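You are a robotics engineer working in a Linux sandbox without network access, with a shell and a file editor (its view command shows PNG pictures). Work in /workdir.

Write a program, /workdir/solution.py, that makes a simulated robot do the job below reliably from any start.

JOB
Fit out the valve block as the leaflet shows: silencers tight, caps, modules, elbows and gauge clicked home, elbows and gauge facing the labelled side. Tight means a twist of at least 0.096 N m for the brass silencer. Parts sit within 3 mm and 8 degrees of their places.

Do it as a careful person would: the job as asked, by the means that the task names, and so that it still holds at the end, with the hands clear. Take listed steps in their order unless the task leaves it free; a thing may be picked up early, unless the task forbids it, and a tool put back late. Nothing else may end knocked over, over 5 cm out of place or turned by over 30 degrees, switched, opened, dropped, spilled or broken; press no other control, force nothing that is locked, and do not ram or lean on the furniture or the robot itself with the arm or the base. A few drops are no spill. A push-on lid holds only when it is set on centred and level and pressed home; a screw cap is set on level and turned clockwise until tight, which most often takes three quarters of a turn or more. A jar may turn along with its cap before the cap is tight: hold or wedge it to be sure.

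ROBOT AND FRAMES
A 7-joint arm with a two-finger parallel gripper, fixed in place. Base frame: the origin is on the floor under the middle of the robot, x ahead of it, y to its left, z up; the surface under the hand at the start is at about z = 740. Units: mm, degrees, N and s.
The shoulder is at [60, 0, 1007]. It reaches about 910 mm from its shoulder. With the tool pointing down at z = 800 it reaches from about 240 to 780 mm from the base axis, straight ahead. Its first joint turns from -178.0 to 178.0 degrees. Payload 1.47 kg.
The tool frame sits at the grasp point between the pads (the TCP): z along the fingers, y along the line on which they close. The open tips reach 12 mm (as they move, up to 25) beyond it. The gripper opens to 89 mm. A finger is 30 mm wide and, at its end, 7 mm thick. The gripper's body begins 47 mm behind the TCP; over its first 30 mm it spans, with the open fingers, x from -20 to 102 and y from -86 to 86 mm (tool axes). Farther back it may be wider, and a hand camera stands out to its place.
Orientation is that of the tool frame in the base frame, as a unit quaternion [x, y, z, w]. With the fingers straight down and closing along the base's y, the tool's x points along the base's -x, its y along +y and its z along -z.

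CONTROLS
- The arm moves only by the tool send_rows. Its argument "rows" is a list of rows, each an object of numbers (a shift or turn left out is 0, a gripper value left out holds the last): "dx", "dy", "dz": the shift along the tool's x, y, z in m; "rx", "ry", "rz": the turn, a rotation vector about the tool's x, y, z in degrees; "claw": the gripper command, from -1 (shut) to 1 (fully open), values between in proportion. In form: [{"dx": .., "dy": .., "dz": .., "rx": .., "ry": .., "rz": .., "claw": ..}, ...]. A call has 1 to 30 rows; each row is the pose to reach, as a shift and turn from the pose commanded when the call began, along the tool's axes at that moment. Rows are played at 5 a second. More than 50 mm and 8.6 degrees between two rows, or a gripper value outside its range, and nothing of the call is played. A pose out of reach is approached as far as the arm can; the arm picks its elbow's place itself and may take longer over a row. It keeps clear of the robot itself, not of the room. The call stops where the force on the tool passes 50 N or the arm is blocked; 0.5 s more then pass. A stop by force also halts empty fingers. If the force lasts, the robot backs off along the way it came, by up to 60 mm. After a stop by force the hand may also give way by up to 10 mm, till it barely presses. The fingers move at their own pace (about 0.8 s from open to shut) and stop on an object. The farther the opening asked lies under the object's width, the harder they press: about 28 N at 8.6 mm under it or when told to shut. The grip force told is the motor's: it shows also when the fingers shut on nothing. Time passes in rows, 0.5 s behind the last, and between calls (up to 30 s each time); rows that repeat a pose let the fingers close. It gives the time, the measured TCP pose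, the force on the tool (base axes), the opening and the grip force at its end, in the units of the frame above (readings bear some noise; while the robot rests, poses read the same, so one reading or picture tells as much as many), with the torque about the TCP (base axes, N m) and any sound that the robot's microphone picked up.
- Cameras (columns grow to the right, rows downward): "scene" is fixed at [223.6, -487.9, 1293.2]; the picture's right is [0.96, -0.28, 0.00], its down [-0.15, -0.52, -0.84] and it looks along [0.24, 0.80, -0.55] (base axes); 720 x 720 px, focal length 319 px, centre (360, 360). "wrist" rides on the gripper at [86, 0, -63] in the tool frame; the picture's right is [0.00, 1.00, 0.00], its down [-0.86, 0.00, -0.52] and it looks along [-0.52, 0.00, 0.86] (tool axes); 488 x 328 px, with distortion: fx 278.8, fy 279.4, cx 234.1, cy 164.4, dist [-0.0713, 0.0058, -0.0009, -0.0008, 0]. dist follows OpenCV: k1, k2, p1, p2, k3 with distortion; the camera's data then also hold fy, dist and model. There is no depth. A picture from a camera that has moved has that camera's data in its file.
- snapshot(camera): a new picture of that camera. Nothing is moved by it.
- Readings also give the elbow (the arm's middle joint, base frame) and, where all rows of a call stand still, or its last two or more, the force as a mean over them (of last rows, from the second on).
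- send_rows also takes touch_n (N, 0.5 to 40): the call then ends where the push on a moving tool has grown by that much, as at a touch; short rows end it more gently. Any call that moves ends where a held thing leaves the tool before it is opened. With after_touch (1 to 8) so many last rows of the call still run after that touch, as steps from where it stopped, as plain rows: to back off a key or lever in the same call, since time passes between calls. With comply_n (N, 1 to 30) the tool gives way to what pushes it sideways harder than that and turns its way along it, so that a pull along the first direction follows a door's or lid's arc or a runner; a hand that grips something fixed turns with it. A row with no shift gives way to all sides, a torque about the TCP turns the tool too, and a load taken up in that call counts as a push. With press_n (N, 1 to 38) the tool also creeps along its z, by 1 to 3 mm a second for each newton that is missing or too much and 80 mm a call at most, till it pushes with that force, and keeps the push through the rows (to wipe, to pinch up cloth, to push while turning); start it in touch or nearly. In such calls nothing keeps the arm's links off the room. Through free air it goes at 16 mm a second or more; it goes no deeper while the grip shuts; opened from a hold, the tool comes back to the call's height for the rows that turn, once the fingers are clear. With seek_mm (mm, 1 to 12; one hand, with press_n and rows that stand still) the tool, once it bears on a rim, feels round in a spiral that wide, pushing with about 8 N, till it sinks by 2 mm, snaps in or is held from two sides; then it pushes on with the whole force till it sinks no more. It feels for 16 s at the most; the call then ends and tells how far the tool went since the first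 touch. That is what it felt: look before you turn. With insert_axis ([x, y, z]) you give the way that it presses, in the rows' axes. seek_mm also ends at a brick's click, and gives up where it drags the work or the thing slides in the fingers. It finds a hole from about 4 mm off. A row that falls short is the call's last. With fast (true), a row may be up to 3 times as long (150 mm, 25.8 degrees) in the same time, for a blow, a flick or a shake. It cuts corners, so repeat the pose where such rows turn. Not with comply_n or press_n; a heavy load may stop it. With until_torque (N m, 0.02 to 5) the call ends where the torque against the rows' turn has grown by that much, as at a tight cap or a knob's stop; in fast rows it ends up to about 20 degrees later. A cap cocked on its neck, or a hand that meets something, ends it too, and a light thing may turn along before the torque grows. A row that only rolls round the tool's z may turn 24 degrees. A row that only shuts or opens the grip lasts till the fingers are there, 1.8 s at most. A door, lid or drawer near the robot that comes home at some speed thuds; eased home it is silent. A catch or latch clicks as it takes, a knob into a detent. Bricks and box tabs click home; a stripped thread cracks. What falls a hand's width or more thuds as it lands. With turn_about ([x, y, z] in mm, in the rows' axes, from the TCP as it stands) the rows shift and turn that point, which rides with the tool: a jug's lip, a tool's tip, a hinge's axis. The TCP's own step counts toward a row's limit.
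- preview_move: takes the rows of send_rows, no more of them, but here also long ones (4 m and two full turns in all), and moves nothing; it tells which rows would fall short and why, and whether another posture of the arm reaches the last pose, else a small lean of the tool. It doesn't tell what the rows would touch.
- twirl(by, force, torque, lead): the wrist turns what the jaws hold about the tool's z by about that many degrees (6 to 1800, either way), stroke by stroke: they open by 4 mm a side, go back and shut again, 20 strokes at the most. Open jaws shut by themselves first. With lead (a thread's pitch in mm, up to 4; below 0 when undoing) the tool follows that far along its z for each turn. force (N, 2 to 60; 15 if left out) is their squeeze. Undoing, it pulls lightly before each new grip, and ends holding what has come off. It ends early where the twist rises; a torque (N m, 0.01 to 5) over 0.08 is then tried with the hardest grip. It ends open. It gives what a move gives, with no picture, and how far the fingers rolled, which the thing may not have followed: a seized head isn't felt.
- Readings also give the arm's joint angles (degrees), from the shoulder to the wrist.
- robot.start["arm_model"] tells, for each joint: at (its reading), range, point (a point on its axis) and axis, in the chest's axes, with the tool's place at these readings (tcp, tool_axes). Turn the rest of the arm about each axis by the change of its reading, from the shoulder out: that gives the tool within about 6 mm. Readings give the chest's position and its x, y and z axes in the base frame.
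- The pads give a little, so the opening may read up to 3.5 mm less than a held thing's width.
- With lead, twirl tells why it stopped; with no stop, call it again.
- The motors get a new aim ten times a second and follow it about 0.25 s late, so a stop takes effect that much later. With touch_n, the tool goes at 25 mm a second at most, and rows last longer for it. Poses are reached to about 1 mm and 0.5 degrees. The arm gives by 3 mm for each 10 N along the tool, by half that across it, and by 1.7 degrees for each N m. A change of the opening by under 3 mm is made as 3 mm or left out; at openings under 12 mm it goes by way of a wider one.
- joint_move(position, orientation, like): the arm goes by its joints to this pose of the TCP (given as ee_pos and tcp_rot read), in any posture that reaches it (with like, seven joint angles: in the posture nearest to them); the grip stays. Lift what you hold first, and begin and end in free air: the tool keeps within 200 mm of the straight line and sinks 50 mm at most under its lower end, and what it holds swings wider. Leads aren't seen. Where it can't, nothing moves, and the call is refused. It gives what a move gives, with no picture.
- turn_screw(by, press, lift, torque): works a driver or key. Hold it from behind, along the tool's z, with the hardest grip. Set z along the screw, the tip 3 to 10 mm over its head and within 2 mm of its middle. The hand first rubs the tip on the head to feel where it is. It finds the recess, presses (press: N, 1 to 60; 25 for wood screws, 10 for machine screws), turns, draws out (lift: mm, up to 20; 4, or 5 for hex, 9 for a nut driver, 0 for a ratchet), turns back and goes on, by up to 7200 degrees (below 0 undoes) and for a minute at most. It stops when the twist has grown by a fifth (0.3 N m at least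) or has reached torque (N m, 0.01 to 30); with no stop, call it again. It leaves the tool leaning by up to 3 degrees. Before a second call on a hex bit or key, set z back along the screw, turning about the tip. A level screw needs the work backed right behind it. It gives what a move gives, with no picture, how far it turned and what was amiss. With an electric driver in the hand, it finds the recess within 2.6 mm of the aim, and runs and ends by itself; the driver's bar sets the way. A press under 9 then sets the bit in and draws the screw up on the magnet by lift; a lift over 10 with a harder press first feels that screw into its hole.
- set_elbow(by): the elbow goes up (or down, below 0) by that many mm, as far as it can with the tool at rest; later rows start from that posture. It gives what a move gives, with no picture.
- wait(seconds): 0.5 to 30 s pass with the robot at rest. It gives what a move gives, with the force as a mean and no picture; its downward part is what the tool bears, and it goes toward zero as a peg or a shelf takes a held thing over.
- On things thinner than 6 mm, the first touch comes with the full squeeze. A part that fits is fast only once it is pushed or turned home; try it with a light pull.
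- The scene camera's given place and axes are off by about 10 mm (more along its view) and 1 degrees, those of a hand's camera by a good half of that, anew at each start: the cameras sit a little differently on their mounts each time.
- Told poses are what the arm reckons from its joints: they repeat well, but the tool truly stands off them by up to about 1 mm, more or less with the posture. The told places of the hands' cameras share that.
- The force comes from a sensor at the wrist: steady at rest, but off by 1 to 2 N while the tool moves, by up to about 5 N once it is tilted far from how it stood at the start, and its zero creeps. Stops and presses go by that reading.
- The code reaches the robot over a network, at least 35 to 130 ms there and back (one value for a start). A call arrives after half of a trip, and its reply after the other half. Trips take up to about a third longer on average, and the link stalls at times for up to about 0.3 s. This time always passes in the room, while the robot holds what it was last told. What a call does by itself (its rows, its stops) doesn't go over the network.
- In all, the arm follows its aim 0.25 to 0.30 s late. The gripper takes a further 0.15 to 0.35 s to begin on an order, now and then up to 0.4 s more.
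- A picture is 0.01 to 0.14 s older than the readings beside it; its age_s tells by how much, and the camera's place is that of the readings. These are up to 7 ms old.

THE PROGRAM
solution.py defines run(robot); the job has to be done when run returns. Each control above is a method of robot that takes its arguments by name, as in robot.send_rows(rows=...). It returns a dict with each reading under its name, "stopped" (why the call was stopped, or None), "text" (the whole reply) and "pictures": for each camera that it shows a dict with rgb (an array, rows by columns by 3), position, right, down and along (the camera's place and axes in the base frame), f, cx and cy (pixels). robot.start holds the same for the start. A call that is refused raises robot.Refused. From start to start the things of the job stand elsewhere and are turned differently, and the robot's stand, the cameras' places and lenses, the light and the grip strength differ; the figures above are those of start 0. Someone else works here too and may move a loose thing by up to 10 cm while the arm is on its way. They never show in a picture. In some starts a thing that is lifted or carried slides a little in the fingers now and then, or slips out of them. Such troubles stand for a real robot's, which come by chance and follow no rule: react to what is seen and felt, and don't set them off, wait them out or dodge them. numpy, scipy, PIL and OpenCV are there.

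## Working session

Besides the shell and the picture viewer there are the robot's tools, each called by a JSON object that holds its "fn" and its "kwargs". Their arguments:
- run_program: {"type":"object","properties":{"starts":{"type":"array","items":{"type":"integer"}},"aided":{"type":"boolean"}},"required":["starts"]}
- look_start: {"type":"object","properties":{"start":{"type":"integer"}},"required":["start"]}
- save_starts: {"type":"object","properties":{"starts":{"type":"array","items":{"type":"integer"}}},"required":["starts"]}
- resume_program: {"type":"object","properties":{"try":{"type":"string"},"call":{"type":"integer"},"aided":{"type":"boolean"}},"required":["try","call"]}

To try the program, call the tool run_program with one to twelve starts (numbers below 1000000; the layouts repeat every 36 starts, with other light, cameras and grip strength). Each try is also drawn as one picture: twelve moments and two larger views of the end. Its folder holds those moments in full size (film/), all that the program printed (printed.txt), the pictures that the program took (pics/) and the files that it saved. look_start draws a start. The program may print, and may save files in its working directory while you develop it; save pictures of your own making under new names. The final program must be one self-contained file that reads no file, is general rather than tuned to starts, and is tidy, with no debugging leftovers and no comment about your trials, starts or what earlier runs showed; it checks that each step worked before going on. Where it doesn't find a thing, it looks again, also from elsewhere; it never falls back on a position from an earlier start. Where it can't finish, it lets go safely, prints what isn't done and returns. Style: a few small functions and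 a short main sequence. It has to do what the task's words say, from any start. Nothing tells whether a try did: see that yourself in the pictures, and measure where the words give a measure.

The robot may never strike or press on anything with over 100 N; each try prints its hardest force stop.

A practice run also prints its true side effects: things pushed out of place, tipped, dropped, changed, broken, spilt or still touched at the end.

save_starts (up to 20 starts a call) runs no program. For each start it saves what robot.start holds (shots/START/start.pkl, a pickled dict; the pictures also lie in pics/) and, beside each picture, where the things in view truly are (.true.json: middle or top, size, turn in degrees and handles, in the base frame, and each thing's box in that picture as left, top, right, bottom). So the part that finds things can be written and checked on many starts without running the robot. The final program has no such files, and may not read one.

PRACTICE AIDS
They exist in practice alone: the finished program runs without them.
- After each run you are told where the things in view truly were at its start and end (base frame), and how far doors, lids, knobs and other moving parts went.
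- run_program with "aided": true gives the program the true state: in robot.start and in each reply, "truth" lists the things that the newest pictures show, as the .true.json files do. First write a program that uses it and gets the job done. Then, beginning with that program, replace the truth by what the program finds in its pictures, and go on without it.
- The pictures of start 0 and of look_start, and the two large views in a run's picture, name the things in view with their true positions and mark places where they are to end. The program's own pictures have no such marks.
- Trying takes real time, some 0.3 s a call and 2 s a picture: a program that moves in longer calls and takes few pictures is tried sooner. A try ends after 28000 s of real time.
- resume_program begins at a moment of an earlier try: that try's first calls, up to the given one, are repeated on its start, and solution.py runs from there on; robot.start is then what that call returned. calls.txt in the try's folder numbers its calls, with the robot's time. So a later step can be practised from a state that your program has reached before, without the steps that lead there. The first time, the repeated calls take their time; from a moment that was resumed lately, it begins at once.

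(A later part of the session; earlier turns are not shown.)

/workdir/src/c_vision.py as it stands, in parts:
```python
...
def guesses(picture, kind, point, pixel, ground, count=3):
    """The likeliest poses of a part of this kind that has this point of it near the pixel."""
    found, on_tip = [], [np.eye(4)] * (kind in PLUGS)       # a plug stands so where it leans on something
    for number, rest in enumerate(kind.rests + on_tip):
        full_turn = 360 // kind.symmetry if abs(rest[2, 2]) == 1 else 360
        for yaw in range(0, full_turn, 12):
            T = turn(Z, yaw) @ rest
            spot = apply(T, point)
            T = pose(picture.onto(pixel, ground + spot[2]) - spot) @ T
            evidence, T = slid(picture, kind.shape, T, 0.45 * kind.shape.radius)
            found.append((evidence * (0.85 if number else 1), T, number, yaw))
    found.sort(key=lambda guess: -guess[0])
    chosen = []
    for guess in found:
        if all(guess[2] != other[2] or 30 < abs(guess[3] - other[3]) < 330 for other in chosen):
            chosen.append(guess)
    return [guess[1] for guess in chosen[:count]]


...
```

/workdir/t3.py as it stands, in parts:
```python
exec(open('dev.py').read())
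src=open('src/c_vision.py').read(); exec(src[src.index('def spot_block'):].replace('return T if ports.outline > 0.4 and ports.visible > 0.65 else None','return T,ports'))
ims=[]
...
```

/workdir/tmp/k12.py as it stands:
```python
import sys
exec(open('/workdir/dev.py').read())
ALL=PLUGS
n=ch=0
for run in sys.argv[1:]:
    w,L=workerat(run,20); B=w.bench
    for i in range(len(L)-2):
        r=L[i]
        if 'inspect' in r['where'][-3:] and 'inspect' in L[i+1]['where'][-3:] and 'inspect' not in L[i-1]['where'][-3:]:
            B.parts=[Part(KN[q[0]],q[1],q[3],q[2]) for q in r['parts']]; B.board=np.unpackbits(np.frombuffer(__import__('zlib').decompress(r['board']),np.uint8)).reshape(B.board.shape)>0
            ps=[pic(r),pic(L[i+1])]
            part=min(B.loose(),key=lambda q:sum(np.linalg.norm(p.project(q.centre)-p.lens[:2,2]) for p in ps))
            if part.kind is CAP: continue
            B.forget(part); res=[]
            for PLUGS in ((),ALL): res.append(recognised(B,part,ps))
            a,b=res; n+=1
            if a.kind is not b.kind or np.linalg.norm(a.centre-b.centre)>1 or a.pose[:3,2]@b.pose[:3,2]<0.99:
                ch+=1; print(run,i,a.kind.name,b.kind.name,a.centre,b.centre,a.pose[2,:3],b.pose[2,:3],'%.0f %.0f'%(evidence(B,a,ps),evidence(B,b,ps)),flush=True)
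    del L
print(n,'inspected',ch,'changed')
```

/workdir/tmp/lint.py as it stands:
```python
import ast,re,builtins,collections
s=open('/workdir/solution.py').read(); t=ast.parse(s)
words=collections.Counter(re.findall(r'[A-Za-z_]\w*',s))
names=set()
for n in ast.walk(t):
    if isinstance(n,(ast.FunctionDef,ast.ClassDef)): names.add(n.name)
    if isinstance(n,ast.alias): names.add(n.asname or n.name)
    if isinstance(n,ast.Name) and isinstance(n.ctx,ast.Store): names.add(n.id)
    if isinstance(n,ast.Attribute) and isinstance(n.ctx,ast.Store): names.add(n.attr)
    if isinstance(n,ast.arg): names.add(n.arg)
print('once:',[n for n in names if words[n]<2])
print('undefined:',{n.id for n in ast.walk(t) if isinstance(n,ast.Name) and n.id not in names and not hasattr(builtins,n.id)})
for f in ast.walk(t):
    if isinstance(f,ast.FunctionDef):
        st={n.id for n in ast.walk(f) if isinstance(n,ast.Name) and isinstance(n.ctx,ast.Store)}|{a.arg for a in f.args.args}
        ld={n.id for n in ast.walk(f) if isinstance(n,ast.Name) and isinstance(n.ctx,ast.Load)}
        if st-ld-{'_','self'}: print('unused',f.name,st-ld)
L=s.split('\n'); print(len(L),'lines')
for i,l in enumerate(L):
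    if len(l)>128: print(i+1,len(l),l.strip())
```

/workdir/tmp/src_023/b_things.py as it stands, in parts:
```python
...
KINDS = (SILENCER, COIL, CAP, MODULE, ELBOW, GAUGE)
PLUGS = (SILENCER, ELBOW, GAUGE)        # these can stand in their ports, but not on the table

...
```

```bash
cd /workdir && cat src/g_plan.py src/h_handle.py
```

```text
# ---------------------------------------------------------------- choosing a grasp

STEEPEST = 61                       # the tool's greatest lean
PAD_OFFSETS = grid(np.arange(-21, 21.1, 1.5), [0], np.arange(-12, 26, 1.5))


@dataclass
class Plan:
    cost: float
    pinch: Pinch
    grasp: np.ndarray               # the tool's pose in the part's frame
    opening: float                  # with which the hand comes down
    goal: np.ndarray                # the part's pose when it is let go


def lean(T):
    """By how many degrees a tool's z is off straight down."""
    return np.degrees(np.arccos(np.clip(-T[2, 2], -1, 1)))


def shortage(room):
    """The cost of so little room under the fingertips."""
    return np.where(room > 1.3, 2 * np.maximum(3 - room, 0), np.inf)


def seat_goals(kind, seat):
    """The poses, with their costs, in which a part may be set into its seat."""
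    perch = seat @ pose(kind.perch * Z if kind in PLUGS else (0, 0, 0))
    if kind in (ELBOW, GAUGE):
        return [(abs(yaw) / 10, perch @ turn(Z, yaw)) for yaw in sorted(range(-75, 76, 15), key=abs)]
    return [(0, perch @ turn(Z, yaw)) for yaw in range(0, 360, max(30, 360 // kind.symmetry))]


def straddles(part, sections=1):
    """Pinches that simply close on a resting part, or on one of its so many largest sections, from any side."""
    shape, up = part.kind.shape, part.pose[2, :3]
    largest = sorted(shape.solids, key=lambda points: -ConvexHull(points).volume)[:sections]
    pinches = []
    for corners, yaw in itertools.product((shape.corners, *largest), range(0, 180, 15)):
        closing = turn(Z, yaw)[:3, 0] @ part.pose[:3, :3]
        across = corners @ closing
        ends = corners[across < across.min() + 1.5], corners[across > across.max() - 1.5]
        left, right = (end.mean(0) for end in ends)
        apart = abs((right - left) @ np.cross(closing, up))
        if apart < 22:
            length = max(8, 0.8 * min(np.ptp(end @ up) for end in ends))
            pinches.append(Pinch((left + right) / 2, closing, np.ptp(across), up, length, apart + 4, sure=False))
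    return pinches


class Approach:
    """A pinch with one direction of the tool, and all the ways in which the pads can lie on the part then."""

    def __init__(self, shape, pinch, roll, flip):
        self.shape, self.pinch, self.axes = shape, pinch, pinch.frame @ turn(Y, roll) @ turn(Z, flip)

    @cached_property
    def origins(self):
        """The TCP in the approach's axes, for each offset of the patch from the pads' tips."""
        return PAD_OFFSETS - tip_reach(self.pinch.width) * Z

    @cached_property
    def costs(self):
        """The less of the patch lies between the pads, the higher; they may not touch what is wider than it."""
        x, _, z = (apply(inv(self.axes) @ self.pinch.frame, self.pinch.patch) - PAD_OFFSETS[:, None]).T
        inside = ramp(np.minimum(15.5 - abs(x), np.minimum(-z, 40 + z)), 0, 3).mean(0)
        corners = apply(inv(self.axes), self.shape.corners)
        x, _, z = (corners[abs(corners[:, 1]) > self.pinch.width / 2 + 0.6] - PAD_OFFSETS[:, None]).T
        blocked = ((abs(x) < 17) & (z < 1.5)).any(0)
        off_centre = 0.1 * abs(PAD_OFFSETS[:, 0]) + 0.05 * PAD_OFFSETS[:, 2]
        return np.where((inside > 0.2) & ~blocked, 40 * (1 - inside), np.inf) + off_centre

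    def grasp(self, index):
        return self.axes @ pose(self.origins[index])

    def room(self, T, relief, opening):
        """For each offset, the clearance of the fingertips with the part at T."""
        tips = np.vstack([finger_tips(round(self.pinch.width)), finger_tips(round(opening))])
        return relief.clearance(apply(T @ self.axes, self.origins[:, None] + tips))


class Planner:
    """Finds the best grasp with which a part can be taken where it is and let go at one of some goals."""

    def __init__(self, worker, part, whim=0):
        self.arm, self.bench, self.part = worker.arm, worker.bench, part
        self.whim, self.chance = whim, worker.chance        # the greater the whim, the more the choice varies
        self.relief, self.wide = worker.bench.relief(2, part), worker.bench.relief(15)
        self.bare = Relief(np.full_like(self.wide.heights, worker.bench.table), [], 0)

    def strain(self, tool):
        """The cost of coming down to the tool's pose with a stretched or a folded arm; infinite where it can't."""
        joints = self.arm.posture(tool)
        if joints is None or self.wide.clearance(self.arm.link_points(joints)) < 15:
            return np.inf
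        rise = 60 - min(self.wide.clearance(apply(tool, hand_points(50))), 0)
        over = self.arm.posture(pose(rise * Z) @ tool)
        if over is None or abs(over - joints).max() > 60 or max(over[3], joints[3]) > self.arm.limits[1, 3] - 2:
            return np.inf
        return max(0, (60 - over[3]) / 2, joints[3] - 155)

    def free(self, tool, width, opening):
        return all(self.relief.clearance(apply(tool, hand_points(round(w)))) > 1 for w in (width, opening))

    def openings(self, T, approach):
        """For some openings of the hand: the cost of taking the part at T with each offset, and the opening."""
        axes = T @ approach.axes
        costs = np.where(self.arm.spans(apply(axes, approach.origins), axes[:3, 2]), approach.costs, np.inf)
        widths = ((approach.pinch.width + 2 * gap, extra) for gap, extra in ((7, 0), (4, 3), (2.5, 10)))
        return [(costs + shortage(approach.room(T, self.relief, width)) + extra, width) for width, extra in widths]

    def complete(self, T, approach, openings, goal):
        """The best plan with this approach and goal, or None."""
        width = approach.pinch.width
        extras = shortage(approach.room(goal, self.relief, width + 8))
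        ranked = sorted((costs[i] + extras[i], i, opening)
                        for costs, opening in openings for i in np.argsort(costs + extras)[:4])
        for cost, index, opening in ranked:
            grasp = approach.grasp(index)
            if cost < np.inf and self.free(T @ grasp, width, opening) and self.free(goal @ grasp, width, width + 8):
                cost += self.strain(goal @ grasp) + self.strain(T @ grasp)
                return Plan(cost, approach.pinch, grasp, opening, goal) if cost < np.inf else None
        return None

    def approaches(self, T, goal, pinches, upright):
        """The approaches that lean little enough both at T and at the goal, with their costs; the cheapest first."""
        pairs = []
        for pinch, roll, flip in itertools.product(pinches, range(0, 360, 5), (0, 180)):
            if abs((T @ pinch.frame)[2, 1]) <= 0.4:
                approach = Approach(self.part.kind.shape, pinch, roll, flip)
                first, last = lean(T @ approach.axes), lean(goal @ approach.axes)
                if first < STEEPEST and last < (21 if upright else STEEPEST):
                    cost = first / 10 + (2 * last if upright else last / 10) + 15 * (not pinch.sure)
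                    pairs.append((cost + self.whim * self.chance.random(), approach))
        return sorted(pairs, key=lambda pair: pair[0])

    def best(self, T, goals, pinches, upright=False):
        """The best plan for the part at T. Goals are pairs of cost and pose; upright asks for a tool that points down there."""
        if not goals:
            return None
        best, bound = None, np.inf
        for cost, approach in self.approaches(T, goals[0][1], pinches, upright):
            if cost + approach.costs.min() >= bound:
                continue
            openings = self.openings(T, approach)
            lowest = np.min([costs for costs, _ in openings], axis=0)
            lowest += shortage(approach.room(goals[0][1], self.bare, approach.pinch.width))
            least = cost + lowest.min()
            if least < bound:
                least += self.strain(T @ approach.grasp(lowest.argmin()))
            for extra, goal in goals:
                if least + extra < bound - 1 and self.arm.posture(goal @ approach.axes) is not None:
                    plan = self.complete(T, approach, openings, goal)
                    if plan and plan.cost + cost + extra < bound:
                        best, bound = plan, plan.cost + cost + extra
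        return best and replace(best, cost=bound)

    @cached_property
    def spots(self):
        """Clear patches of the table in easy reach, as pairs of cost and place."""
        bench, part = self.bench, self.part
        spots = apply(bench.block, grid(range(-400, 401, 20), range(-170, 131, 20), [-BLOCK_HEIGHT]))
        radius = np.linalg.norm((spots - self.arm.shoulder)[:, :2], axis=1)
        costs = np.linalg.norm(spots - part.centre, axis=1) / 60 + np.maximum(abs(radius - 460) - 120, 0) / 8
        for margin, price in ((int(part.kind.shape.radius) + 15, np.inf), (55, 4), (75, 2)):
            costs += np.where(bench.relief(margin, part).at(spots) > bench.table + 1, price, 0)
        chosen = []
        for index in np.argsort(costs):
            if costs[index] < np.inf and len(chosen) < 5 and all(np.linalg.norm(spots[index] - spots[i]) > 70 for i in chosen):
                chosen.append(index)
        return [(costs[index], spots[index]) for index in chosen]

    def table_goals(self, rest):
        return [(cost, pose(spot) @ turn(Z, yaw) @ rest) for cost, spot in self.spots for yaw in range(0, 360, 30)]

    def to_seat(self, T, seat):
        kind = self.part.kind
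        return self.best(T, seat_goals(kind, seat), kind.pinches, upright=kind not in PLUGS)

    def stand_up(self, T):
        """A plan that stands the part up on the table or, if it is upside down, rolls it toward that."""
        kind, now = self.part.kind, T[2, :3]
        ups, pinches = [Z] * bool(now[2] < 0.8 and kind not in PLUGS), kind.pinches
        if now[2] < -0.7:
            yaws = range(0, 360, max(60, 360 // kind.symmetry))
            ups = [apply(turn(Z, yaw), rest[2, :3]) for rest in kind.rests for yaw in yaws]
            ups = sorted((up for up in ups if -0.5 < up @ now < 0.9), key=lambda up: -up[2])
            pinches = pinches + straddles(self.part)
        rests = (kind.tipped(now, up, share) for up in ups for share in (1, 0.66, 0.83))
        plans = (self.best(T, self.table_goals(rest), pinches) for rest in rests if rest is not None)
        return next(filter(None, plans), None)

    def detour(self, seat):
        """A plan that sets the part down so that it can be stood up or brought to its seat from there."""
        kind, T = self.part.kind, self.part.pose
        goals, pinches = self.table_goals(kind.resting(kind.rest_at(T)[1])), kind.pinches + straddles(self.part)
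        if not self.best(T, goals[::5], pinches):
            return None
        onward = ((cost, goal, self.to_seat(goal, seat) or self.stand_up(goal)) for cost, goal in goals[::2] + goals[1::2])
        useful = itertools.islice(((cost + plan.cost, goal) for cost, goal, plan in onward if plan), 5)
        return self.best(T, sorted(useful, key=lambda goal: goal[0]), pinches)

    def aside(self):
        """A plan that sets the part on any free spot."""
        kind, T = self.part.kind, self.part.pose
        goals = [(cost, goal) for cost, goal in self.table_goals(kind.resting(kind.rest_at(T)[1]))
                 if np.linalg.norm((goal - T)[:2, 3]) > 50]
        return self.best(T, goals, kind.pinches + straddles(self.part)) or self.best(T, goals, straddles(self.part, 4))


# ---------------------------------------------------------------- taking and putting down

def levelled(kind, T, ground):
    """The pose, set flat on the ground if it all but rests there."""
    up = T[:3, :3] @ kind.rest_at(T)[1]
    flat = nudged_about(T, kind.shape.centre, np.r_[0, 0, 0, np.degrees(np.cross(up, Z))])
    drop = kind.bottom(flat) - ground
    return pose(-drop * Z) @ flat if up[2] > np.cos(np.radians(5)) and drop < 3.5 else T


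def evidence(bench, part, pictures):
    return sum(bench.compare(picture, part).evidence for picture in pictures)


def likeliest(bench, part, poses, pictures):
    """The part in that of these poses, each fitted to the pictures, that agrees best with them."""
    rivals = [replace(part, pose=fitted(pictures, part.kind.shape, T, FREE, (6, 4, 3, 2, 2))) for T in poses]
    return max(rivals, key=lambda rival: evidence(bench, rival, pictures))


def recognised(bench, part, pictures):
    """The part, or another of its colour, in the pose that explains the pictures best."""
    clearest = max(pictures, key=lambda picture: bench.compare(picture, part).visible)
    pixel = clearest.project(apply(part.pose, part.kind.mark))
    ground, found = bench.ground(clearest, pixel), []
    for kind in (kind for kind in KINDS if kind.colour == part.kind.colour):
        poses = [part.pose] * (kind is part.kind) + guesses(clearest, kind, kind.mark, pixel, ground, 4)
        found.append((likeliest(bench, replace(part, kind=kind), poses, pictures), poses))
    flat, poses = max(found, key=lambda entry: evidence(bench, entry[0], pictures))
    propped = likeliest(bench, flat, leanings(pictures, flat.kind.shape, poses), pictures)
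    return propped if evidence(bench, propped, pictures) > 1.1 * evidence(bench, flat, pictures) else flat


def inspect(worker, part):
    """Views the part closely from two sides, and settles what it is and how it lies."""
    bench, kind = worker.bench, part.kind
    pictures = [worker.look(part.centre, worker.bearing(part.centre) + swerve, 35, 170, part) for swerve in (-45, 45)]
    bench.forget(part)
    seen = recognised(bench, part, pictures)
    agreements = [bench.compare(picture, seen) for picture in pictures]
    shown = any(map(seen.kind.fits, agreements)) and all(map(seen.kind.may_fit, agreements))
    if shown and not bench.overlaps(seen, bench.parts):
        part.kind, part.pose = seen.kind, levelled(seen.kind, seen.pose, bench.table)
        part.sharpness = pictures[0].scale(part.centre)
        bench.parts.append(part)
    for picture in pictures:
        bench.take_in(picture, known=part)
    if part not in bench.parts or part.kind is not kind:
        raise Setback(f"the {kind.name} is not where it was seen")


def check_grip(worker):
    """Looks whether the held part has slid between the pads, as far as that shows: across the line of sight."""
    picture, shape = worker.photograph(), worker.held.kind.shape
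    picture.camera = worker.told_camera @ worker.mount
    across = np.cross(unit(apply(worker.hold, shape.centre) - picture.eye), Y)
    slides = np.arange(-10, 10.1, 0.25)
    evidence = [match(picture, shape, pose(slide * across) @ worker.hold).evidence for slide in slides]
    slide = slides[np.argmax(evidence)]
    worker.hold = pose((slide - np.clip(slide, -2.25, 1.5)) * across) @ worker.hold


def grasp(worker, part, plan):
    """Comes down over the part and closes on it."""
    arm = worker.arm
    if arm.glide(part.pose @ plan.grasp, 3, touch_n=7):
        raise Setback("the fingers met something")
    hold = inv(arm.tool) @ part.pose
    arm.grip(0)
    if abs(arm.opening - plan.pinch.width) > (2.5 if plan.pinch.sure else 0.5 * plan.pinch.width):
        raise Setback(f"the fingers did not close on the {part.kind.name} as planned")
    pinch = hold @ plan.pinch.frame
    squared = nudged(pinch, np.r_[0, -pinch[1, 3], 0, np.degrees(np.cross(pinch[:3, 1], np.sign(pinch[1, 1]) * Y))])
    worker.held, worker.hold, worker.taken_at = part, squared @ inv(plan.pinch.frame), arm.aim


def hover(worker, part, plan):
    worker.arm.grip(plan.opening)
    worker.travel(part.pose @ plan.grasp)
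    worker.arm.glide(pose(30 * Z) @ part.pose @ plan.grasp)


def take(worker, part, plan):
    """Takes a loose part with the planned grasp, after a last look from just above it."""
    hover(worker, part, plan)
    kind, picture, before = part.kind, worker.photograph(), part.pose
    part.pose = fitted([picture], kind.shape, before)
    close = np.linalg.norm(part.centre - apply(before, kind.shape.centre)) < 3.5
    if not close:                                   # a flat view says little about the distance
        part.pose = before
    if not (kind.may_fit if close else kind.fits)(worker.bench.compare(picture, part)):
        raise Setback(f"the {kind.name} has moved")
    worker.arm.glide(pose(30 * Z) @ part.pose @ plan.grasp)
    grasp(worker, part, plan)


def carry(worker, plan, height):
    """Brings the held part to this height over its goal; gives the tool's pose that sets it on the goal."""
    worker.travel(pose(height * Z) @ plan.goal @ inv(worker.hold))
    if plan.pinch.sure:
        check_grip(worker)
    tool = plan.goal @ inv(worker.hold)
    worker.arm.glide(pose(height * Z) @ tool)
    return tool


def let_go(worker):
    arm = worker.arm
    if worker.held:
        worker.held.pose, worker.held.sharpness = arm.tool @ worker.hold, 0
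    arm.grip(max(arm.opening, 12) + 8)
    worker.held = worker.hold = None
    arm.shift(35 * Z)


def move(worker, part, plan):
    """Takes a loose part and puts it down on the table."""
    take(worker, part, plan)
    tool = carry(worker, plan, 8)
    worker.arm.lower(tool[2, 3] - 3, 5)
    if worker.arm.tool[2, 3] > tool[2, 3] + 7:
        raise Setback("the place is not free")
    let_go(worker)
    part.pose = levelled(part.kind, part.pose, worker.bench.table)


def make_room(worker, wanted, whim):
    """Sets aside the nearest neighbour of a part that cannot be taken as it should, or else the part itself."""
    def distance(part):
        return np.linalg.norm(part.centre - wanted.centre) or 100

    for part in sorted((part for part in worker.bench.loose() if distance(part) <= 100), key=distance):
        inspect(worker, part)
        plan = Planner(worker, part, whim).aside()
        if plan:
            return move(worker, part, plan)
    raise Setback(f"there is no way to take the {wanted.kind.name}")


def recover(worker):
    """Leaves the hand empty, and looks what lies under it. A loose part that it holds goes back to where it was."""
    arm, bench, part = worker.arm, worker.bench, worker.held
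    if part and not part.seated and arm.opening > 8:
        with suppress(Setback):
            worker.travel(worker.taken_at)
        with suppress(Setback):
            arm.lower(worker.taken_at[2, 3], 5)
    if part and arm.opening <= 8:                   # it has slipped out
        bench.forget(part)
    with suppress(Setback):
        let_go(worker)
    with suppress(Setback):
        look_around(worker, np.r_[arm.tool[:2, 3], bench.table])
```

```bash
cd /workdir && cat src/i_fit.py src/j_main.py; cat tmp/o1.txt
```

```text
# ---------------------------------------------------------------- fitting

TIGHT, SNUG = 0.13, 0.18            # N m; the twist that stays is somewhat less than the one that is reached
PITCH = 1
FEELERS = [(0, 0), (1.5, 0), (-1.5, 0), (0, 1.5), (0, -1.5), (3, 0), (-3, 0)]       # along and across the pads
LOOKS = [(survey, 0), (survey, 50), (comb, -45), (survey, -20), (comb, 90), (survey, 25), (comb, 10), (survey, -70)]


def search(worker, kind, looks):
    """The loose part of this kind that is handiest or lies on the block; takes the next of the looks while there is none."""
    def effort(part):
        on_block = part.centre[2] > worker.bench.block[2, 3]
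        return np.linalg.norm(part.centre - worker.arm.tool[:3, 3]) + 150 * part.trouble - 300 * on_block

    while not (parts := [part for part in worker.bench.loose() if part.kind is kind]):
        look, swerve = next(looks, (None, 0))
        if look is None:
            raise Missing(f"no loose {kind.name} is to be seen")
        look(worker, swerve, kind)
    return min(parts, key=effort)


def askew(part, seat):
    """By how many degrees the part is turned from the right way round."""
    step = 360 / part.kind.symmetry
    return 0 if part.kind in (SILENCER, CAP) else (heading((inv(seat) @ part.pose)[:3, 0]) + step / 2) % step - step / 2


def fetch(worker, kind, seat, looks, whim):
    """Takes a loose part so that it can go into the seat, after standing it up or bringing it nearer if need be."""
    for _ in range(6):
        part = search(worker, kind, looks)
        part.trouble += 1
        inspect(worker, part)
        planner = Planner(worker, part, whim)
        aside = planner.aside() if part.trouble % 3 == 0 else None      # it may go better from elsewhere
        plan = None if aside else planner.to_seat(part.pose, seat)
        if plan:
            take(worker, part, plan)
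            return plan
        plan = aside or planner.stand_up(part.pose) or planner.detour(seat)
        if plan:
            move(worker, part, plan)
            part.trouble = 0
        else:
            make_room(worker, part, whim)
    raise Setback(f"no {kind.name} can be brought to its seat")


def insert(worker, plan, seat):
    """Sets the held part into its port, or on its stem or pin, and feels round for it if it bears on a rim."""
    arm, kind = worker.arm, worker.held.kind
    plan.goal = pose((0, 0, seat[2, 3] - plan.goal[2, 3])) @ plan.goal
    tool = carry(worker, plan, kind.stroke + 6)
    across = unit(tool[:3, 1] * (1, 1, 0))
    for along, aside in FEELERS:
        arm.glide(pose(along * np.cross(across, Z) + aside * across + (kind.stroke + 6) * Z) @ tool)
        arm.lower(tool[2, 3] + kind.perch - 1.5, 9)
        short = arm.tool[2, 3] - tool[2, 3] - kind.perch
        if (kind not in PLUGS and short < 0.6 * (kind.stroke - kind.perch)) or (short < 4.5 and arm.confined()):
            worker.held.seated = True
            return
        arm.shift((tool[2, 3] + kind.stroke + 6 - arm.aim[2, 3]) * Z, 5)
    raise Setback(f"the {kind.name} does not go in")


def regrip(worker, part, seat):
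    """Takes a part that stands in its seat from straight above, and turns it the right way round."""
    arm, kind, wrong = worker.arm, part.kind, askew(part, seat)
    height = max((part.pose - seat)[2, 3], 0)
    upright = seat @ turn(Z, heading((inv(seat) @ part.pose)[:3, 0]))
    part.pose = pose(height * Z) @ upright
    plan = Planner(worker, part).best(part.pose, [(0, upright @ turn(Z, -wrong))], kind.pinches, upright=True)
    if plan is None:
        raise Setback(f"there is no way to take the {kind.name} in its seat")
    hover(worker, part, plan)
    grasp(worker, part, plan)
    steps = int(abs(wrong) / 20 + 0.95)
    for _ in range(steps):
        arm.glide(seat @ turn(Z, -wrong / steps) @ inv(seat) @ arm.aim)


def twirl(arm, by, torque):
    """Turns what the hand holds; gives the reason why it ended early, if it did."""
    stopped = arm.call("twirl", by=by, force=25, torque=torque, lead=PITCH)["stopped"]
    arm.aim = arm.tool
    return stopped


def screw(arm):
    """Turns what the hand holds until it is tight; tells whether it got so."""
    stopped = next(filter(None, (twirl(arm, 1200, TIGHT) for _ in range(3))), "")
    if "torque asked for" in stopped:
        twirl(arm, 60, SNUG)
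    return "torque asked for" in stopped


def fasten(worker, seat):
    """Screws, lays or presses the held part home."""
    arm, kind = worker.arm, worker.held.kind
    height = (arm.tool @ worker.hold - seat)[2, 3]
    if kind is SILENCER:
        arm.push(height, 3)
        arm.latched = screw(arm)
    elif kind is COIL:
        arm.push(height + 4, 6)
        arm.latched = True
    elif not arm.latched:
        arm.push(height + 4, 36)


def occupant(worker, kind, seat, felt):
    """The part in the seat as two close views show it, however deep and turned; None if it is neither seen nor was felt."""
    bench, part = worker.bench, Part(kind, seat @ pose(kind.perch * Z), seated=True)
    bench.parts = [other for other in bench.parts
                   if other.kind is not kind or np.linalg.norm((other.centre - part.centre)[:2]) > 22] + [part]
    pictures = [worker.look(part.centre, heading(seat[:3, 1]) + swerve, 40, 170) for swerve in (-40, 40)]
    bench.forget(part)
    tried = [seat @ pose(up * Z) @ turn(Z, yaw)
             for up in np.arange(0, kind.stroke, 3) for yaw in range(0, 360 // kind.symmetry, 12)]
    tried.sort(key=lambda T: -evidence(bench, replace(part, pose=T), pictures))
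    part = likeliest(bench, part, tried[:3], pictures)
    if not any(map(kind.may_fit if felt else kind.fits, (bench.compare(picture, part) for picture in pictures))):
        return None
    bench.parts.append(part)
    return part


def sits(part, seat):
    """Whether the part is in its place."""
    right = seat @ turn(Z, heading((inv(seat) @ part.pose)[:3, 0]) - askew(part, seat))
    return np.linalg.norm(part.centre - apply(right, part.kind.shape.centre)) < 3.5 and abs(askew(part, seat)) < 5


def fit(worker, kind, seat):
    """Fits a part of this kind into the seat, and tries again after each setback; tells whether it is home."""
    arm, looks, visited = worker.arm, iter(LOOKS), False
    for attempt in range(18):
        try:
            part = occupant(worker, kind, seat, arm.latched) if visited else None
            if part and arm.latched and sits(part, seat):
                return True
            if part:
                regrip(worker, part, seat)
            else:
                visited = False
                plan = fetch(worker, kind, seat, looks, whim=3 * attempt)
                visited, arm.latched = True, False
                insert(worker, plan, seat)
            if part or kind not in PLUGS:
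                fasten(worker, seat)
            let_go(worker)
        except Missing as lack:
            print(f"Giving up: {lack}.")
            return False
        except Setback as setback:
            print(f"Trying again: {setback}.")
            recover(worker)
    return False


# ---------------------------------------------------------------- the job

def stand_clear(worker):
    """Takes the hand up and away from the work."""
    point = apply(worker.bench.block, np.array([0, -60, 0]))
    with suppress(Setback):
        worker.look(point, worker.bearing(point), 20, 330)


def run(robot):
    worker = Worker(robot)
    steps = [(kind, place) for kind in KINDS for place in kind.seats]
    try:
        calibrate(worker, find_block(worker))
        survey(worker)
        while steps:
            kind, place = steps[0]
            if not fit(worker, kind, worker.bench.block @ pose(place)):
                raise Setback(f"the {kind.name} could not be fitted")
            steps.pop(0)
    except Setback as setback:
        print(f"Stopping: {setback}.")
    if worker.bench.leaflet is not None:
        stand_clear(worker)
    print("Not fitted: " + ", ".join(kind.name for kind, _ in steps) if steps else "All parts are fitted.")
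019_start37 88 gauge gauge [625.78 335.69 750.47] [610.63 329.21 759.25] [ 0.72 -0.34  0.61] [ 0.28 -0.4   0.88] -266 -349
```

```bash
cd /workdir && cat src/a_geom.py src/d_arm.py; ls -d */023* 023* 2>/dev/null | head -20
```

```text
"""Fits out the valve block: silencers, coils, caps, modules, elbows and gauge, in the leaflet's order.

Poses are 4 x 4 matrices in the base frame; lengths are in mm and angles in degrees.
"""
import itertools
import re
from contextlib import nullcontext, suppress
from dataclasses import dataclass, replace
from functools import cache, cached_property, partial

import cv2
import numpy as np
from scipy.spatial import ConvexHull
from scipy.spatial.transform import Rotation

X, Y, Z = np.eye(3)


# ---------------------------------------------------------------- geometry

def unit(v):
    return v / np.maximum(np.linalg.norm(v, axis=-1, keepdims=True), 1e-9)


def pose(place=(0, 0, 0), axes=np.eye(3)):
    T = np.eye(4)
    T[:3, :3], T[:3, 3] = axes, place
    return T


def turn(axis, angle):
    return pose(axes=cv2.Rodrigues(np.radians(angle) * np.asarray(axis, float))[0])


def inv(T):
    return pose(-T[:3, :3].T @ T[:3, 3], T[:3, :3].T)


def apply(T, points):
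    return points @ T[:3, :3].T + T[:3, 3]


def rotvec(T):
    return Rotation.from_matrix(T[:3, :3]).as_rotvec(degrees=True)


def heading(v):
    return np.degrees(np.arctan2(v[1], v[0]))


def nudged(T, step):
    """T shifted by step[:3] and turned about its own origin by step[3:], both in the outer frame."""
    return pose(T[:3, 3] + step[:3], turn(step[3:6], 1)[:3, :3] @ T[:3, :3])


def nudged_about(T, point, step):
    """The same, turned about this point of T's own frame."""
    return nudged(T @ pose(point), step) @ pose(-point)


def grid(xs, ys, zs):
    return np.array(list(itertools.product(xs, ys, zs)), float)


def box(x0, x1, y0, y1, z0, z1):
    return grid((x0, x1), (y0, y1), (z0, z1))


def lathe(profile, at=(0, 0, 0), axis="z", sides=20):
    """A round solid from its (radius, height) profile."""
    a = np.linspace(0, 2 * np.pi, sides, endpoint=False)
    points = np.vstack([np.c_[r * np.cos(a), r * np.sin(a), np.full(sides, h)] for r, h in profile])
    return (points[:, [0, 2, 1]] if axis == "y" else points) + at


def rod(radius, start, end, **where):
    return lathe([(radius, start), (radius, end)], **where)


class Shape:
    """A union of convex, coloured solids, with sample points on its edges and faces."""

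    def __init__(self, *solids, spacing=1.5):
        self.solids = [points for _, points in solids]
        self.corners = np.vstack(self.solids)
        self.centre = (self.corners.min(0) + self.corners.max(0)) / 2
        self.radius = np.linalg.norm(self.corners - self.centre, axis=1).max()
        planes, edges, faces, self.colours = [], [], [], []
        for colour, points in solids:
            hull = ConvexHull(points)
            planes.append(np.unique(hull.equations.round(5), axis=0))
            edges += self._edge_samples(hull, spacing)
            samples = self._face_samples(hull, 2 * spacing)
            faces += samples
            self.colours += [colour] * len(samples)
        self.first_planes = np.cumsum([0] + [len(p) for p in planes[:-1]])
        self.planes, self.edges, self.faces = np.vstack(planes), np.array(edges), np.array(faces)
        self.colours, self.spot_area = np.array(self.colours), (2 * spacing) ** 2

    @staticmethod
    def _edge_samples(hull, spacing):
        """Rows of: point, the edge's stretch that it stands for, the normals of the two faces."""
        rows = []
        for i, j in np.ndindex(len(hull.simplices), 3):
            k = hull.neighbors[i, j]
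            n, m = hull.equations[i, :3], hull.equations[k, :3]
            if k > i and n @ m < 0.9999:
                a, b = hull.points[np.delete(hull.simplices[i], j)]
                count = max(1, round(np.linalg.norm(b - a) / spacing))
                rows += [(a + (b - a) * (s + 0.5) / count, (b - a) / count, n, m) for s in range(count)]
        return rows

    @staticmethod
    def _face_samples(hull, spacing):
        """Rows of: point, normal; spread evenly over the surface."""
        rng = np.random.default_rng(0)
        corners = hull.points[hull.simplices]
        area = np.linalg.norm(np.cross(corners[:, 1] - corners[:, 0], corners[:, 2] - corners[:, 0]), axis=1) / 2
        count = int(np.ceil(area.sum() / spacing ** 2))
        chosen = np.searchsorted(np.cumsum(area), (np.arange(count) + 0.5) * area.sum() / count)
        return [(rng.dirichlet((2, 2, 2)) @ corners[i], hull.equations[i, :3]) for i in chosen]

    def distance(self, points):
        """A lower bound of each point's distance from the shape; below 0 inside."""
        heights = points @ self.planes[:, :3].T + self.planes[:, 3]
        return np.maximum.reduceat(heights, self.first_planes, axis=-1).min(-1)

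    def hides(self, points, eye):
        """Whether the shape lies between each point and the eye."""
        near = points @ self.planes[:, :3].T + self.planes[:, 3] + 0.08
        far = self.planes[:, :3] @ eye + self.planes[:, 3] + 0.08
        share = near / (near - far + 1e-12)
        enter = np.where(near > 0, np.where(far > 0, 2, share), 0)
        leave = np.where((near <= 0) & (far > 0), share, 1)
        return (np.maximum.reduceat(enter, self.first_planes, axis=1)
                < np.minimum.reduceat(leave, self.first_planes, axis=1)).any(1)

    def seen_edges(self, eye):
        """The outline and the sharp edges that show from the eye, as points and stretches."""
        points, stretch, n, m = self.edges.transpose(1, 0, 2)
        sight = eye - points
        a, b = (sight * n).sum(1) > 0, (sight * m).sum(1) > 0
        index = np.flatnonzero((a != b) | (a & ((n * m).sum(1) < 0.6)))
        index = index[~self.hides(points[index], eye)]
        return points[index], stretch[index]

    def seen_faces(self, eye):
        """Surface points that show from the eye, their colours and how squarely they face it."""
        points, normals = self.faces.transpose(1, 0, 2)
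        facing = (unit(eye - points) * normals).sum(1)
        index = np.flatnonzero(facing > 0.15)
        index = index[~self.hides(points[index], eye)]
        return points[index], self.colours[index], facing[index]


# ---------------------------------------------------------------- the arm

WIDE_OPEN = 89
GIVE = 0.3                          # mm for each N along the tool


class Setback(Exception):
    """A step did not go as planned; it may be tried again."""


class Missing(Setback):
    """A thing is nowhere to be found."""


class Arm:
    """The robot's controls in terms of poses, and its kinematics."""

    def __init__(self, robot):
        self.robot = robot
        model, chest = robot.start["arm_model"], np.array(robot.start["chest position"])
        self.zero, self.limits = np.array(model["at"]), np.array(model["range"], float).T + [[8], [-8]]
        self.limits[0, 3] = 38              # a straighter elbow adds no reach
        self.axes, self.pivots = unit(np.array(model["axis"], float)), np.array(model["point"]) + chest
        self.home = pose(model["tcp"] + chest, Rotation.from_matrix(np.transpose(model["tool_axes"])).as_matrix())
        self.shoulder, self.wrist = self.pivots[1], apply(inv(self.home), self.pivots[5])
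        self.span = np.linalg.norm(self.forward(self.limits[0])[1][5] - self.shoulder)
        self.latched = False                # whether the part that is being fitted was last heard or felt to be home
        self._note(robot.start)
        self.aim = self.tool                # the commanded pose, from which rows count

    def _note(self, reply):
        self.tool = pose(reply["ee_pos"], Rotation.from_quat(reply["tcp_rot"]).as_matrix())
        self.joints, self.opening = np.array(reply["joint angles"]), reply["grip_width"]
        self.force, self.reply = np.array(reply.get("mean force", reply["force"])), reply
        for sound in re.findall(r"\b(snap|pop)\b", reply.get("text", "")):
            self.latched = sound == "snap"
        return reply

    def call(self, control, **arguments):
        try:
            return self._note(getattr(self.robot, control)(**arguments))
        except self.robot.Refused as refusal:
            raise Setback(f"{control} was refused: {refusal}")

    def forward(self, joints):
        """The tool's pose at these joint angles, with a point and the direction of each joint's axis."""
        R, shift, pivots, axes = np.eye(3), np.zeros(3), [], []
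        for axis, pivot, angle in zip(self.axes, self.pivots, np.radians(joints - self.zero)):
            pivots.append(R @ pivot + shift)
            axes.append(R @ axis)
            R = R @ cv2.Rodrigues(axis * angle)[0]
            shift = pivots[-1] - R @ pivot
        return pose(shift, R) @ self.home, np.array(pivots), np.array(axes)

    def posture(self, target, near=None):
        """Joint angles for the tool's pose, elbow up and clear of their limits, or None."""
        if near is None:
            bearing = heading(target[:3, 3] - self.shoulder)
            roll = (bearing - heading(target[:3, 1]) + 90) % 360 - 180
            near = np.array([bearing, 15, 0, 105, 0, 60, np.clip(roll, -160, 160)])
        joints, ease = near, np.array([1, 1, 0.15, 1, 1, 1, 1])
        for _ in range(30):
            tool, pivots, axes = self.forward(joints)
            error = np.r_[(target - tool)[:3, 3] / 300, cv2.Rodrigues(target[:3, :3] @ tool[:3, :3].T)[0].ravel()]
            if np.abs(error).max() < 1e-3:
                return joints
            slopes = np.r_[np.cross(axes, tool[:3, 3] - pivots).T / 300, axes.T] * ease
            step = ease * (slopes.T @ np.linalg.solve(slopes @ slopes.T + 1e-3 * np.eye(6), error))
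            step *= min(1, 0.5 / np.abs(step).max())
            joints = np.clip(joints + np.degrees(step), *self.limits)
        return None

    def spans(self, places, along):
        """Whether the arm is long enough for each of these places of the TCP, with the tool's z in this direction."""
        way = self.shoulder - places - self.wrist[2] * along
        return np.hypot(way @ along, np.linalg.norm(np.cross(way, along), axis=1) - np.hypot(*self.wrist[:2])) < self.span - 1

    def link_points(self, joints):
        """Points round the forearm and the wrist."""
        pivots = self.forward(joints)[1]
        line = np.vstack([np.linspace(pivots[3], pivots[5], 8), np.linspace(pivots[5], pivots[6], 3)])
        return (line[:, None] + 55 * np.vstack([np.eye(3), -np.eye(3)])).reshape(-1, 3)

    def swing(self, goal):
        """Goes straight in joint angles, in stretches that are short enough to keep to that line."""
        start = self.joints
        count = int((np.abs(goal - start) / (40, 30, 40, 40, 50, 40, 120)).max()) + 1
        for joints in np.linspace(start, goal, count + 1)[1:]:
            tool = self.forward(joints)[0]
            stopped = self.call("joint_move", position=tool[:3, 3].tolist(), like=joints.tolist(),
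                                orientation=Rotation.from_matrix(tool[:3, :3]).as_quat().tolist())["stopped"]
            self.aim = self.tool if stopped else tool
            if stopped:
                raise Setback(f"the arm was stopped on its way: {stopped}")

    def glide(self, target, pace=15, **options):
        """Goes straight to the tool's pose, by pace mm in a row; tells whether a touch that was asked for ended it."""
        start, way = self.aim, inv(self.aim) @ target
        length = np.linalg.norm(way[:3, 3])
        count = int(max(length / pace, np.linalg.norm(rotvec(way)) / 6)) + 1
        step = np.r_[way[:3, 3], rotvec(way)] / count
        for done in range(0, count, 30):
            rows = np.outer(range(1, min(30, count - done) + 1), step)
            names = ("dx", "dy", "dz", "rx", "ry", "rz")
            stopped = self.call("send_rows", rows=[dict(zip(names, (row / (1e3, 1e3, 1e3, 1, 1, 1)).tolist())) for row in rows],
                                **options)["stopped"]
            self.aim = self.aim @ nudged(np.eye(4), rows[-1])
            if stopped and "as much as was asked" in stopped:
                share = apply(inv(start), self.tool[:3, 3]) @ way[:3, 3] / length ** 2
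                self.aim = start @ nudged(np.eye(4), share * count * step)
                return True
            if stopped or "out of reach" in self.reply["text"]:
                self.aim = self.tool
                raise Setback(f"the arm was stopped: {stopped or 'out of reach'}")
        return False

    def shift(self, by, pace=15, **options):
        return self.glide(pose(by) @ self.aim, pace, **options)

    def push(self, depth, force):
        """Pushes straight down, yielding to side loads, until it has sunk by the depth, bears the force or is past a click."""
        free, floor, latched, past = self.force, self.tool[2, 3] - depth, self.latched, 0
        for _ in range(int(depth + force / 2) + 3):
            load = self.force - free
            self.shift(np.r_[GIVE / 2 * load[:2], -1.3])
            past += self.latched > latched
            if past > 2 or self.tool[2, 3] < floor or (self.force - free)[2] > force:
                break
        self.glide(pose(self.tool[:3, 3], self.aim[:3, :3]))

    def lower(self, height, force):
        """Goes straight down to this height of the TCP; tells whether it got there with less than the force."""
        while self.shift((height - self.aim[2, 3]) * Z, 1.5, touch_n=4):
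            touched = self.tool[2, 3]
            if touched < height + 1.5:
                break
            self.push(2, force)
            if self.tool[2, 3] > touched - 1.5:
                return False
        return True

    def confined(self):
        """Whether what the hand holds is kept from moving along the line on which the fingers close."""
        middle, free, across = self.aim, self.force, unit(self.aim[:3, 1] * (1, 1, 0))
        resistance = 0
        for side in (across, -across):
            self.glide(pose(2.2 * side) @ middle, 1.5)
            resistance += (free - self.force) @ side
        self.glide(middle, 1.5)
        return resistance > 3

    def grip(self, opening):
        self.call("send_rows", rows=[{"claw": float(np.clip(2 * opening / WIDE_OPEN - 1, -1, 1))}])
runs/023_start30
runs/023_start31
runs/023_start32
runs/023_start33
runs/023_start34
runs/023_start35
runs/023_start56
runs/023_start57
runs/023_start62
runs/023_start64
```

```bash
cd /workdir && cat runs/023_start34/printed.txt; grep -n -i -B3 -A3 "refus" runs/023_start34/calls.txt | cut -c1-330 | head -40; ls runs/023_start34 | head; cat tmp/o1.txt
```

```text
Trying again: joint_move was refused: it found no way there; nothing moved.
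Trying again: joint_move was refused: it found no way there; nothing moved.
All parts are fitted.
calls.txt
film
film.png
pics
printed.txt
solution.py
019_start37 88 gauge gauge [625.78 335.69 750.47] [610.63 329.21 759.25] [ 0.72 -0.34  0.61] [ 0.28 -0.4   0.88] -266 -349
```

```bash
cd /workdir && wc -l runs/023_start34/calls.txt; sed -n 1,8p runs/023_start34/calls.txt | cut -c1-250; cat tmp/plain.py; cat tmp/seq.py
```

```text
1624 runs/023_start34/calls.txt
1 9.7 s joint_move
2 10.7 s wait
3 10.8 s snapshot
4 23.6 s joint_move
5 26.5 s joint_move
6 29.4 s joint_move
7 30.4 s wait
8 30.5 s snapshot
exec(open('/workdir/dev.py').read())
from PIL import Image
class Plain:
    def __init__(s,run):
        s.files=sorted(glob.glob(f'/workdir/runs/{run}/pics/*_wrist.png'),key=lambda f:int(f.split('/')[-1].split('_')[0]))
        s.w=w=Worker(FakeRobot(int(run.split('start')[1])%36)); s.mount=np.eye(4)
        st=w.arm.robot.start; s.tc=pose((86,0,-63),w.told_camera[:3,:3]) if int(run.split('start')[1])>35 else w.told_camera
        for i in range(4):
            seen=spot_block(s.pic(i,89))
            if seen: break
        S=[seen]; s.mount,block=calibrated(S)
        for j in range(i+2,i+10):
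            p=s.pic(j,89); S+=filter(None,[sighting(p,slid(p,BLOCK_TOP,block,16,14)[1])]); s.mount,block=calibrated(S)
        w.bench.block=block; w.mount=s.mount; w.bench.leaflet=spot_leaflet(s.pic(i+1,89),block)
        if w.bench.leaflet is None: w.bench.leaflet=block@pose((0,220,-35))
    def pic(s,i,opening=52):
        j=json.load(open(s.files[i][:-3]+'json')); j['rgb']=np.array(Image.open(s.files[i]).convert('RGB'))
        told=pose(j['position'],np.transpose([j['right'],j['down'],j['along']]))
        return Picture(j,told@inv(s.tc),opening,s.mount)
    def seat(s,n):
        B=s.w.bench; B.parts=[Part(k,B.block@pose(p),seated=True) for k,p in [(k,p) for k in KINDS for p in k.seats][:n]]
import cv2,numpy as np,json,glob,sys
d=f'runs/{sys.argv[1]}'
f=sorted(glob.glob(d+'/pics/*_wrist.png'),key=lambda f:int(f.split('/')[-1].split('_')[0]))
a,b=int(sys.argv[2]),int(sys.argv[3]); print(len(f))
ims=[]
for i in range(len(f))[a:b or None]:
    im=cv2.resize(cv2.imread(f[i])[::-1,::-1],(244,164),interpolation=cv2.INTER_AREA); j=json.load(open(f[i][:-3]+'json'))
    cv2.putText(im,f"{i} {f[i].split('/')[-1].split('_')[0]} {np.round(j['position']).astype(int)}",(2,11),0,0.38,(0,255,255),1); ims.append(im)
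while len(ims)%7: ims.append(ims[0]*0)
cv2.imwrite('tmp/a.png',np.vstack([np.hstack(ims[i:i+7]) for i in range(0,len(ims),7)]))
```

```bash
cd /workdir && pkill -f tmp/k12.py; python - <<'E'
import re
p='src/c_vision.py'; s=open(p).read()
a="# a plug stands so where it leans on something"; assert a in s
open(p,'w').write(s.replace(a,"# a plug may be balanced so"))
p='src/b_things.py'; s=open(p).read()
a="# these can stand in their ports, but not on the table"; assert a in s
open(p,'w').write(s.replace(a,"# these stand in their ports, but hardly on the table"))
E
./build.sh && python tmp/lint.py; diff solution.py tmp/sol_023.py; grep -n "\.ups" solution.py; cp solution.py tmp/sol_024.py; mkdir -p tmp/src_024 && cp src/* tmp/src_024/
```

```text
once: ['__post_init__', 'run']
undefined: {'lack', 'setback', 'refusal'}
1719 lines
280c280
< PLUGS = (SILENCER, ELBOW, GAUGE)        # these stand in their ports, but hardly on the table
---
> PLUGS = (SILENCER, ELBOW, GAUGE)        # these can stand in their ports, but not on the table
537,539c537,539
<     found, on_tip = [], [np.eye(4)] * (kind in PLUGS)       # a plug may be balanced so
<     for number, rest in enumerate(kind.rests + on_tip):
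<         full_turn = 360 // kind.symmetry if abs(rest[2, 2]) == 1 else 360
---
>     found = []
>     for number, (up, rest) in enumerate(zip(kind.ups, kind.rests)):
>         full_turn = 360 // kind.symmetry if abs(up[2]) == 1 else 360
205:        self.rests = [self.resting(up) for up in self.ups]
```

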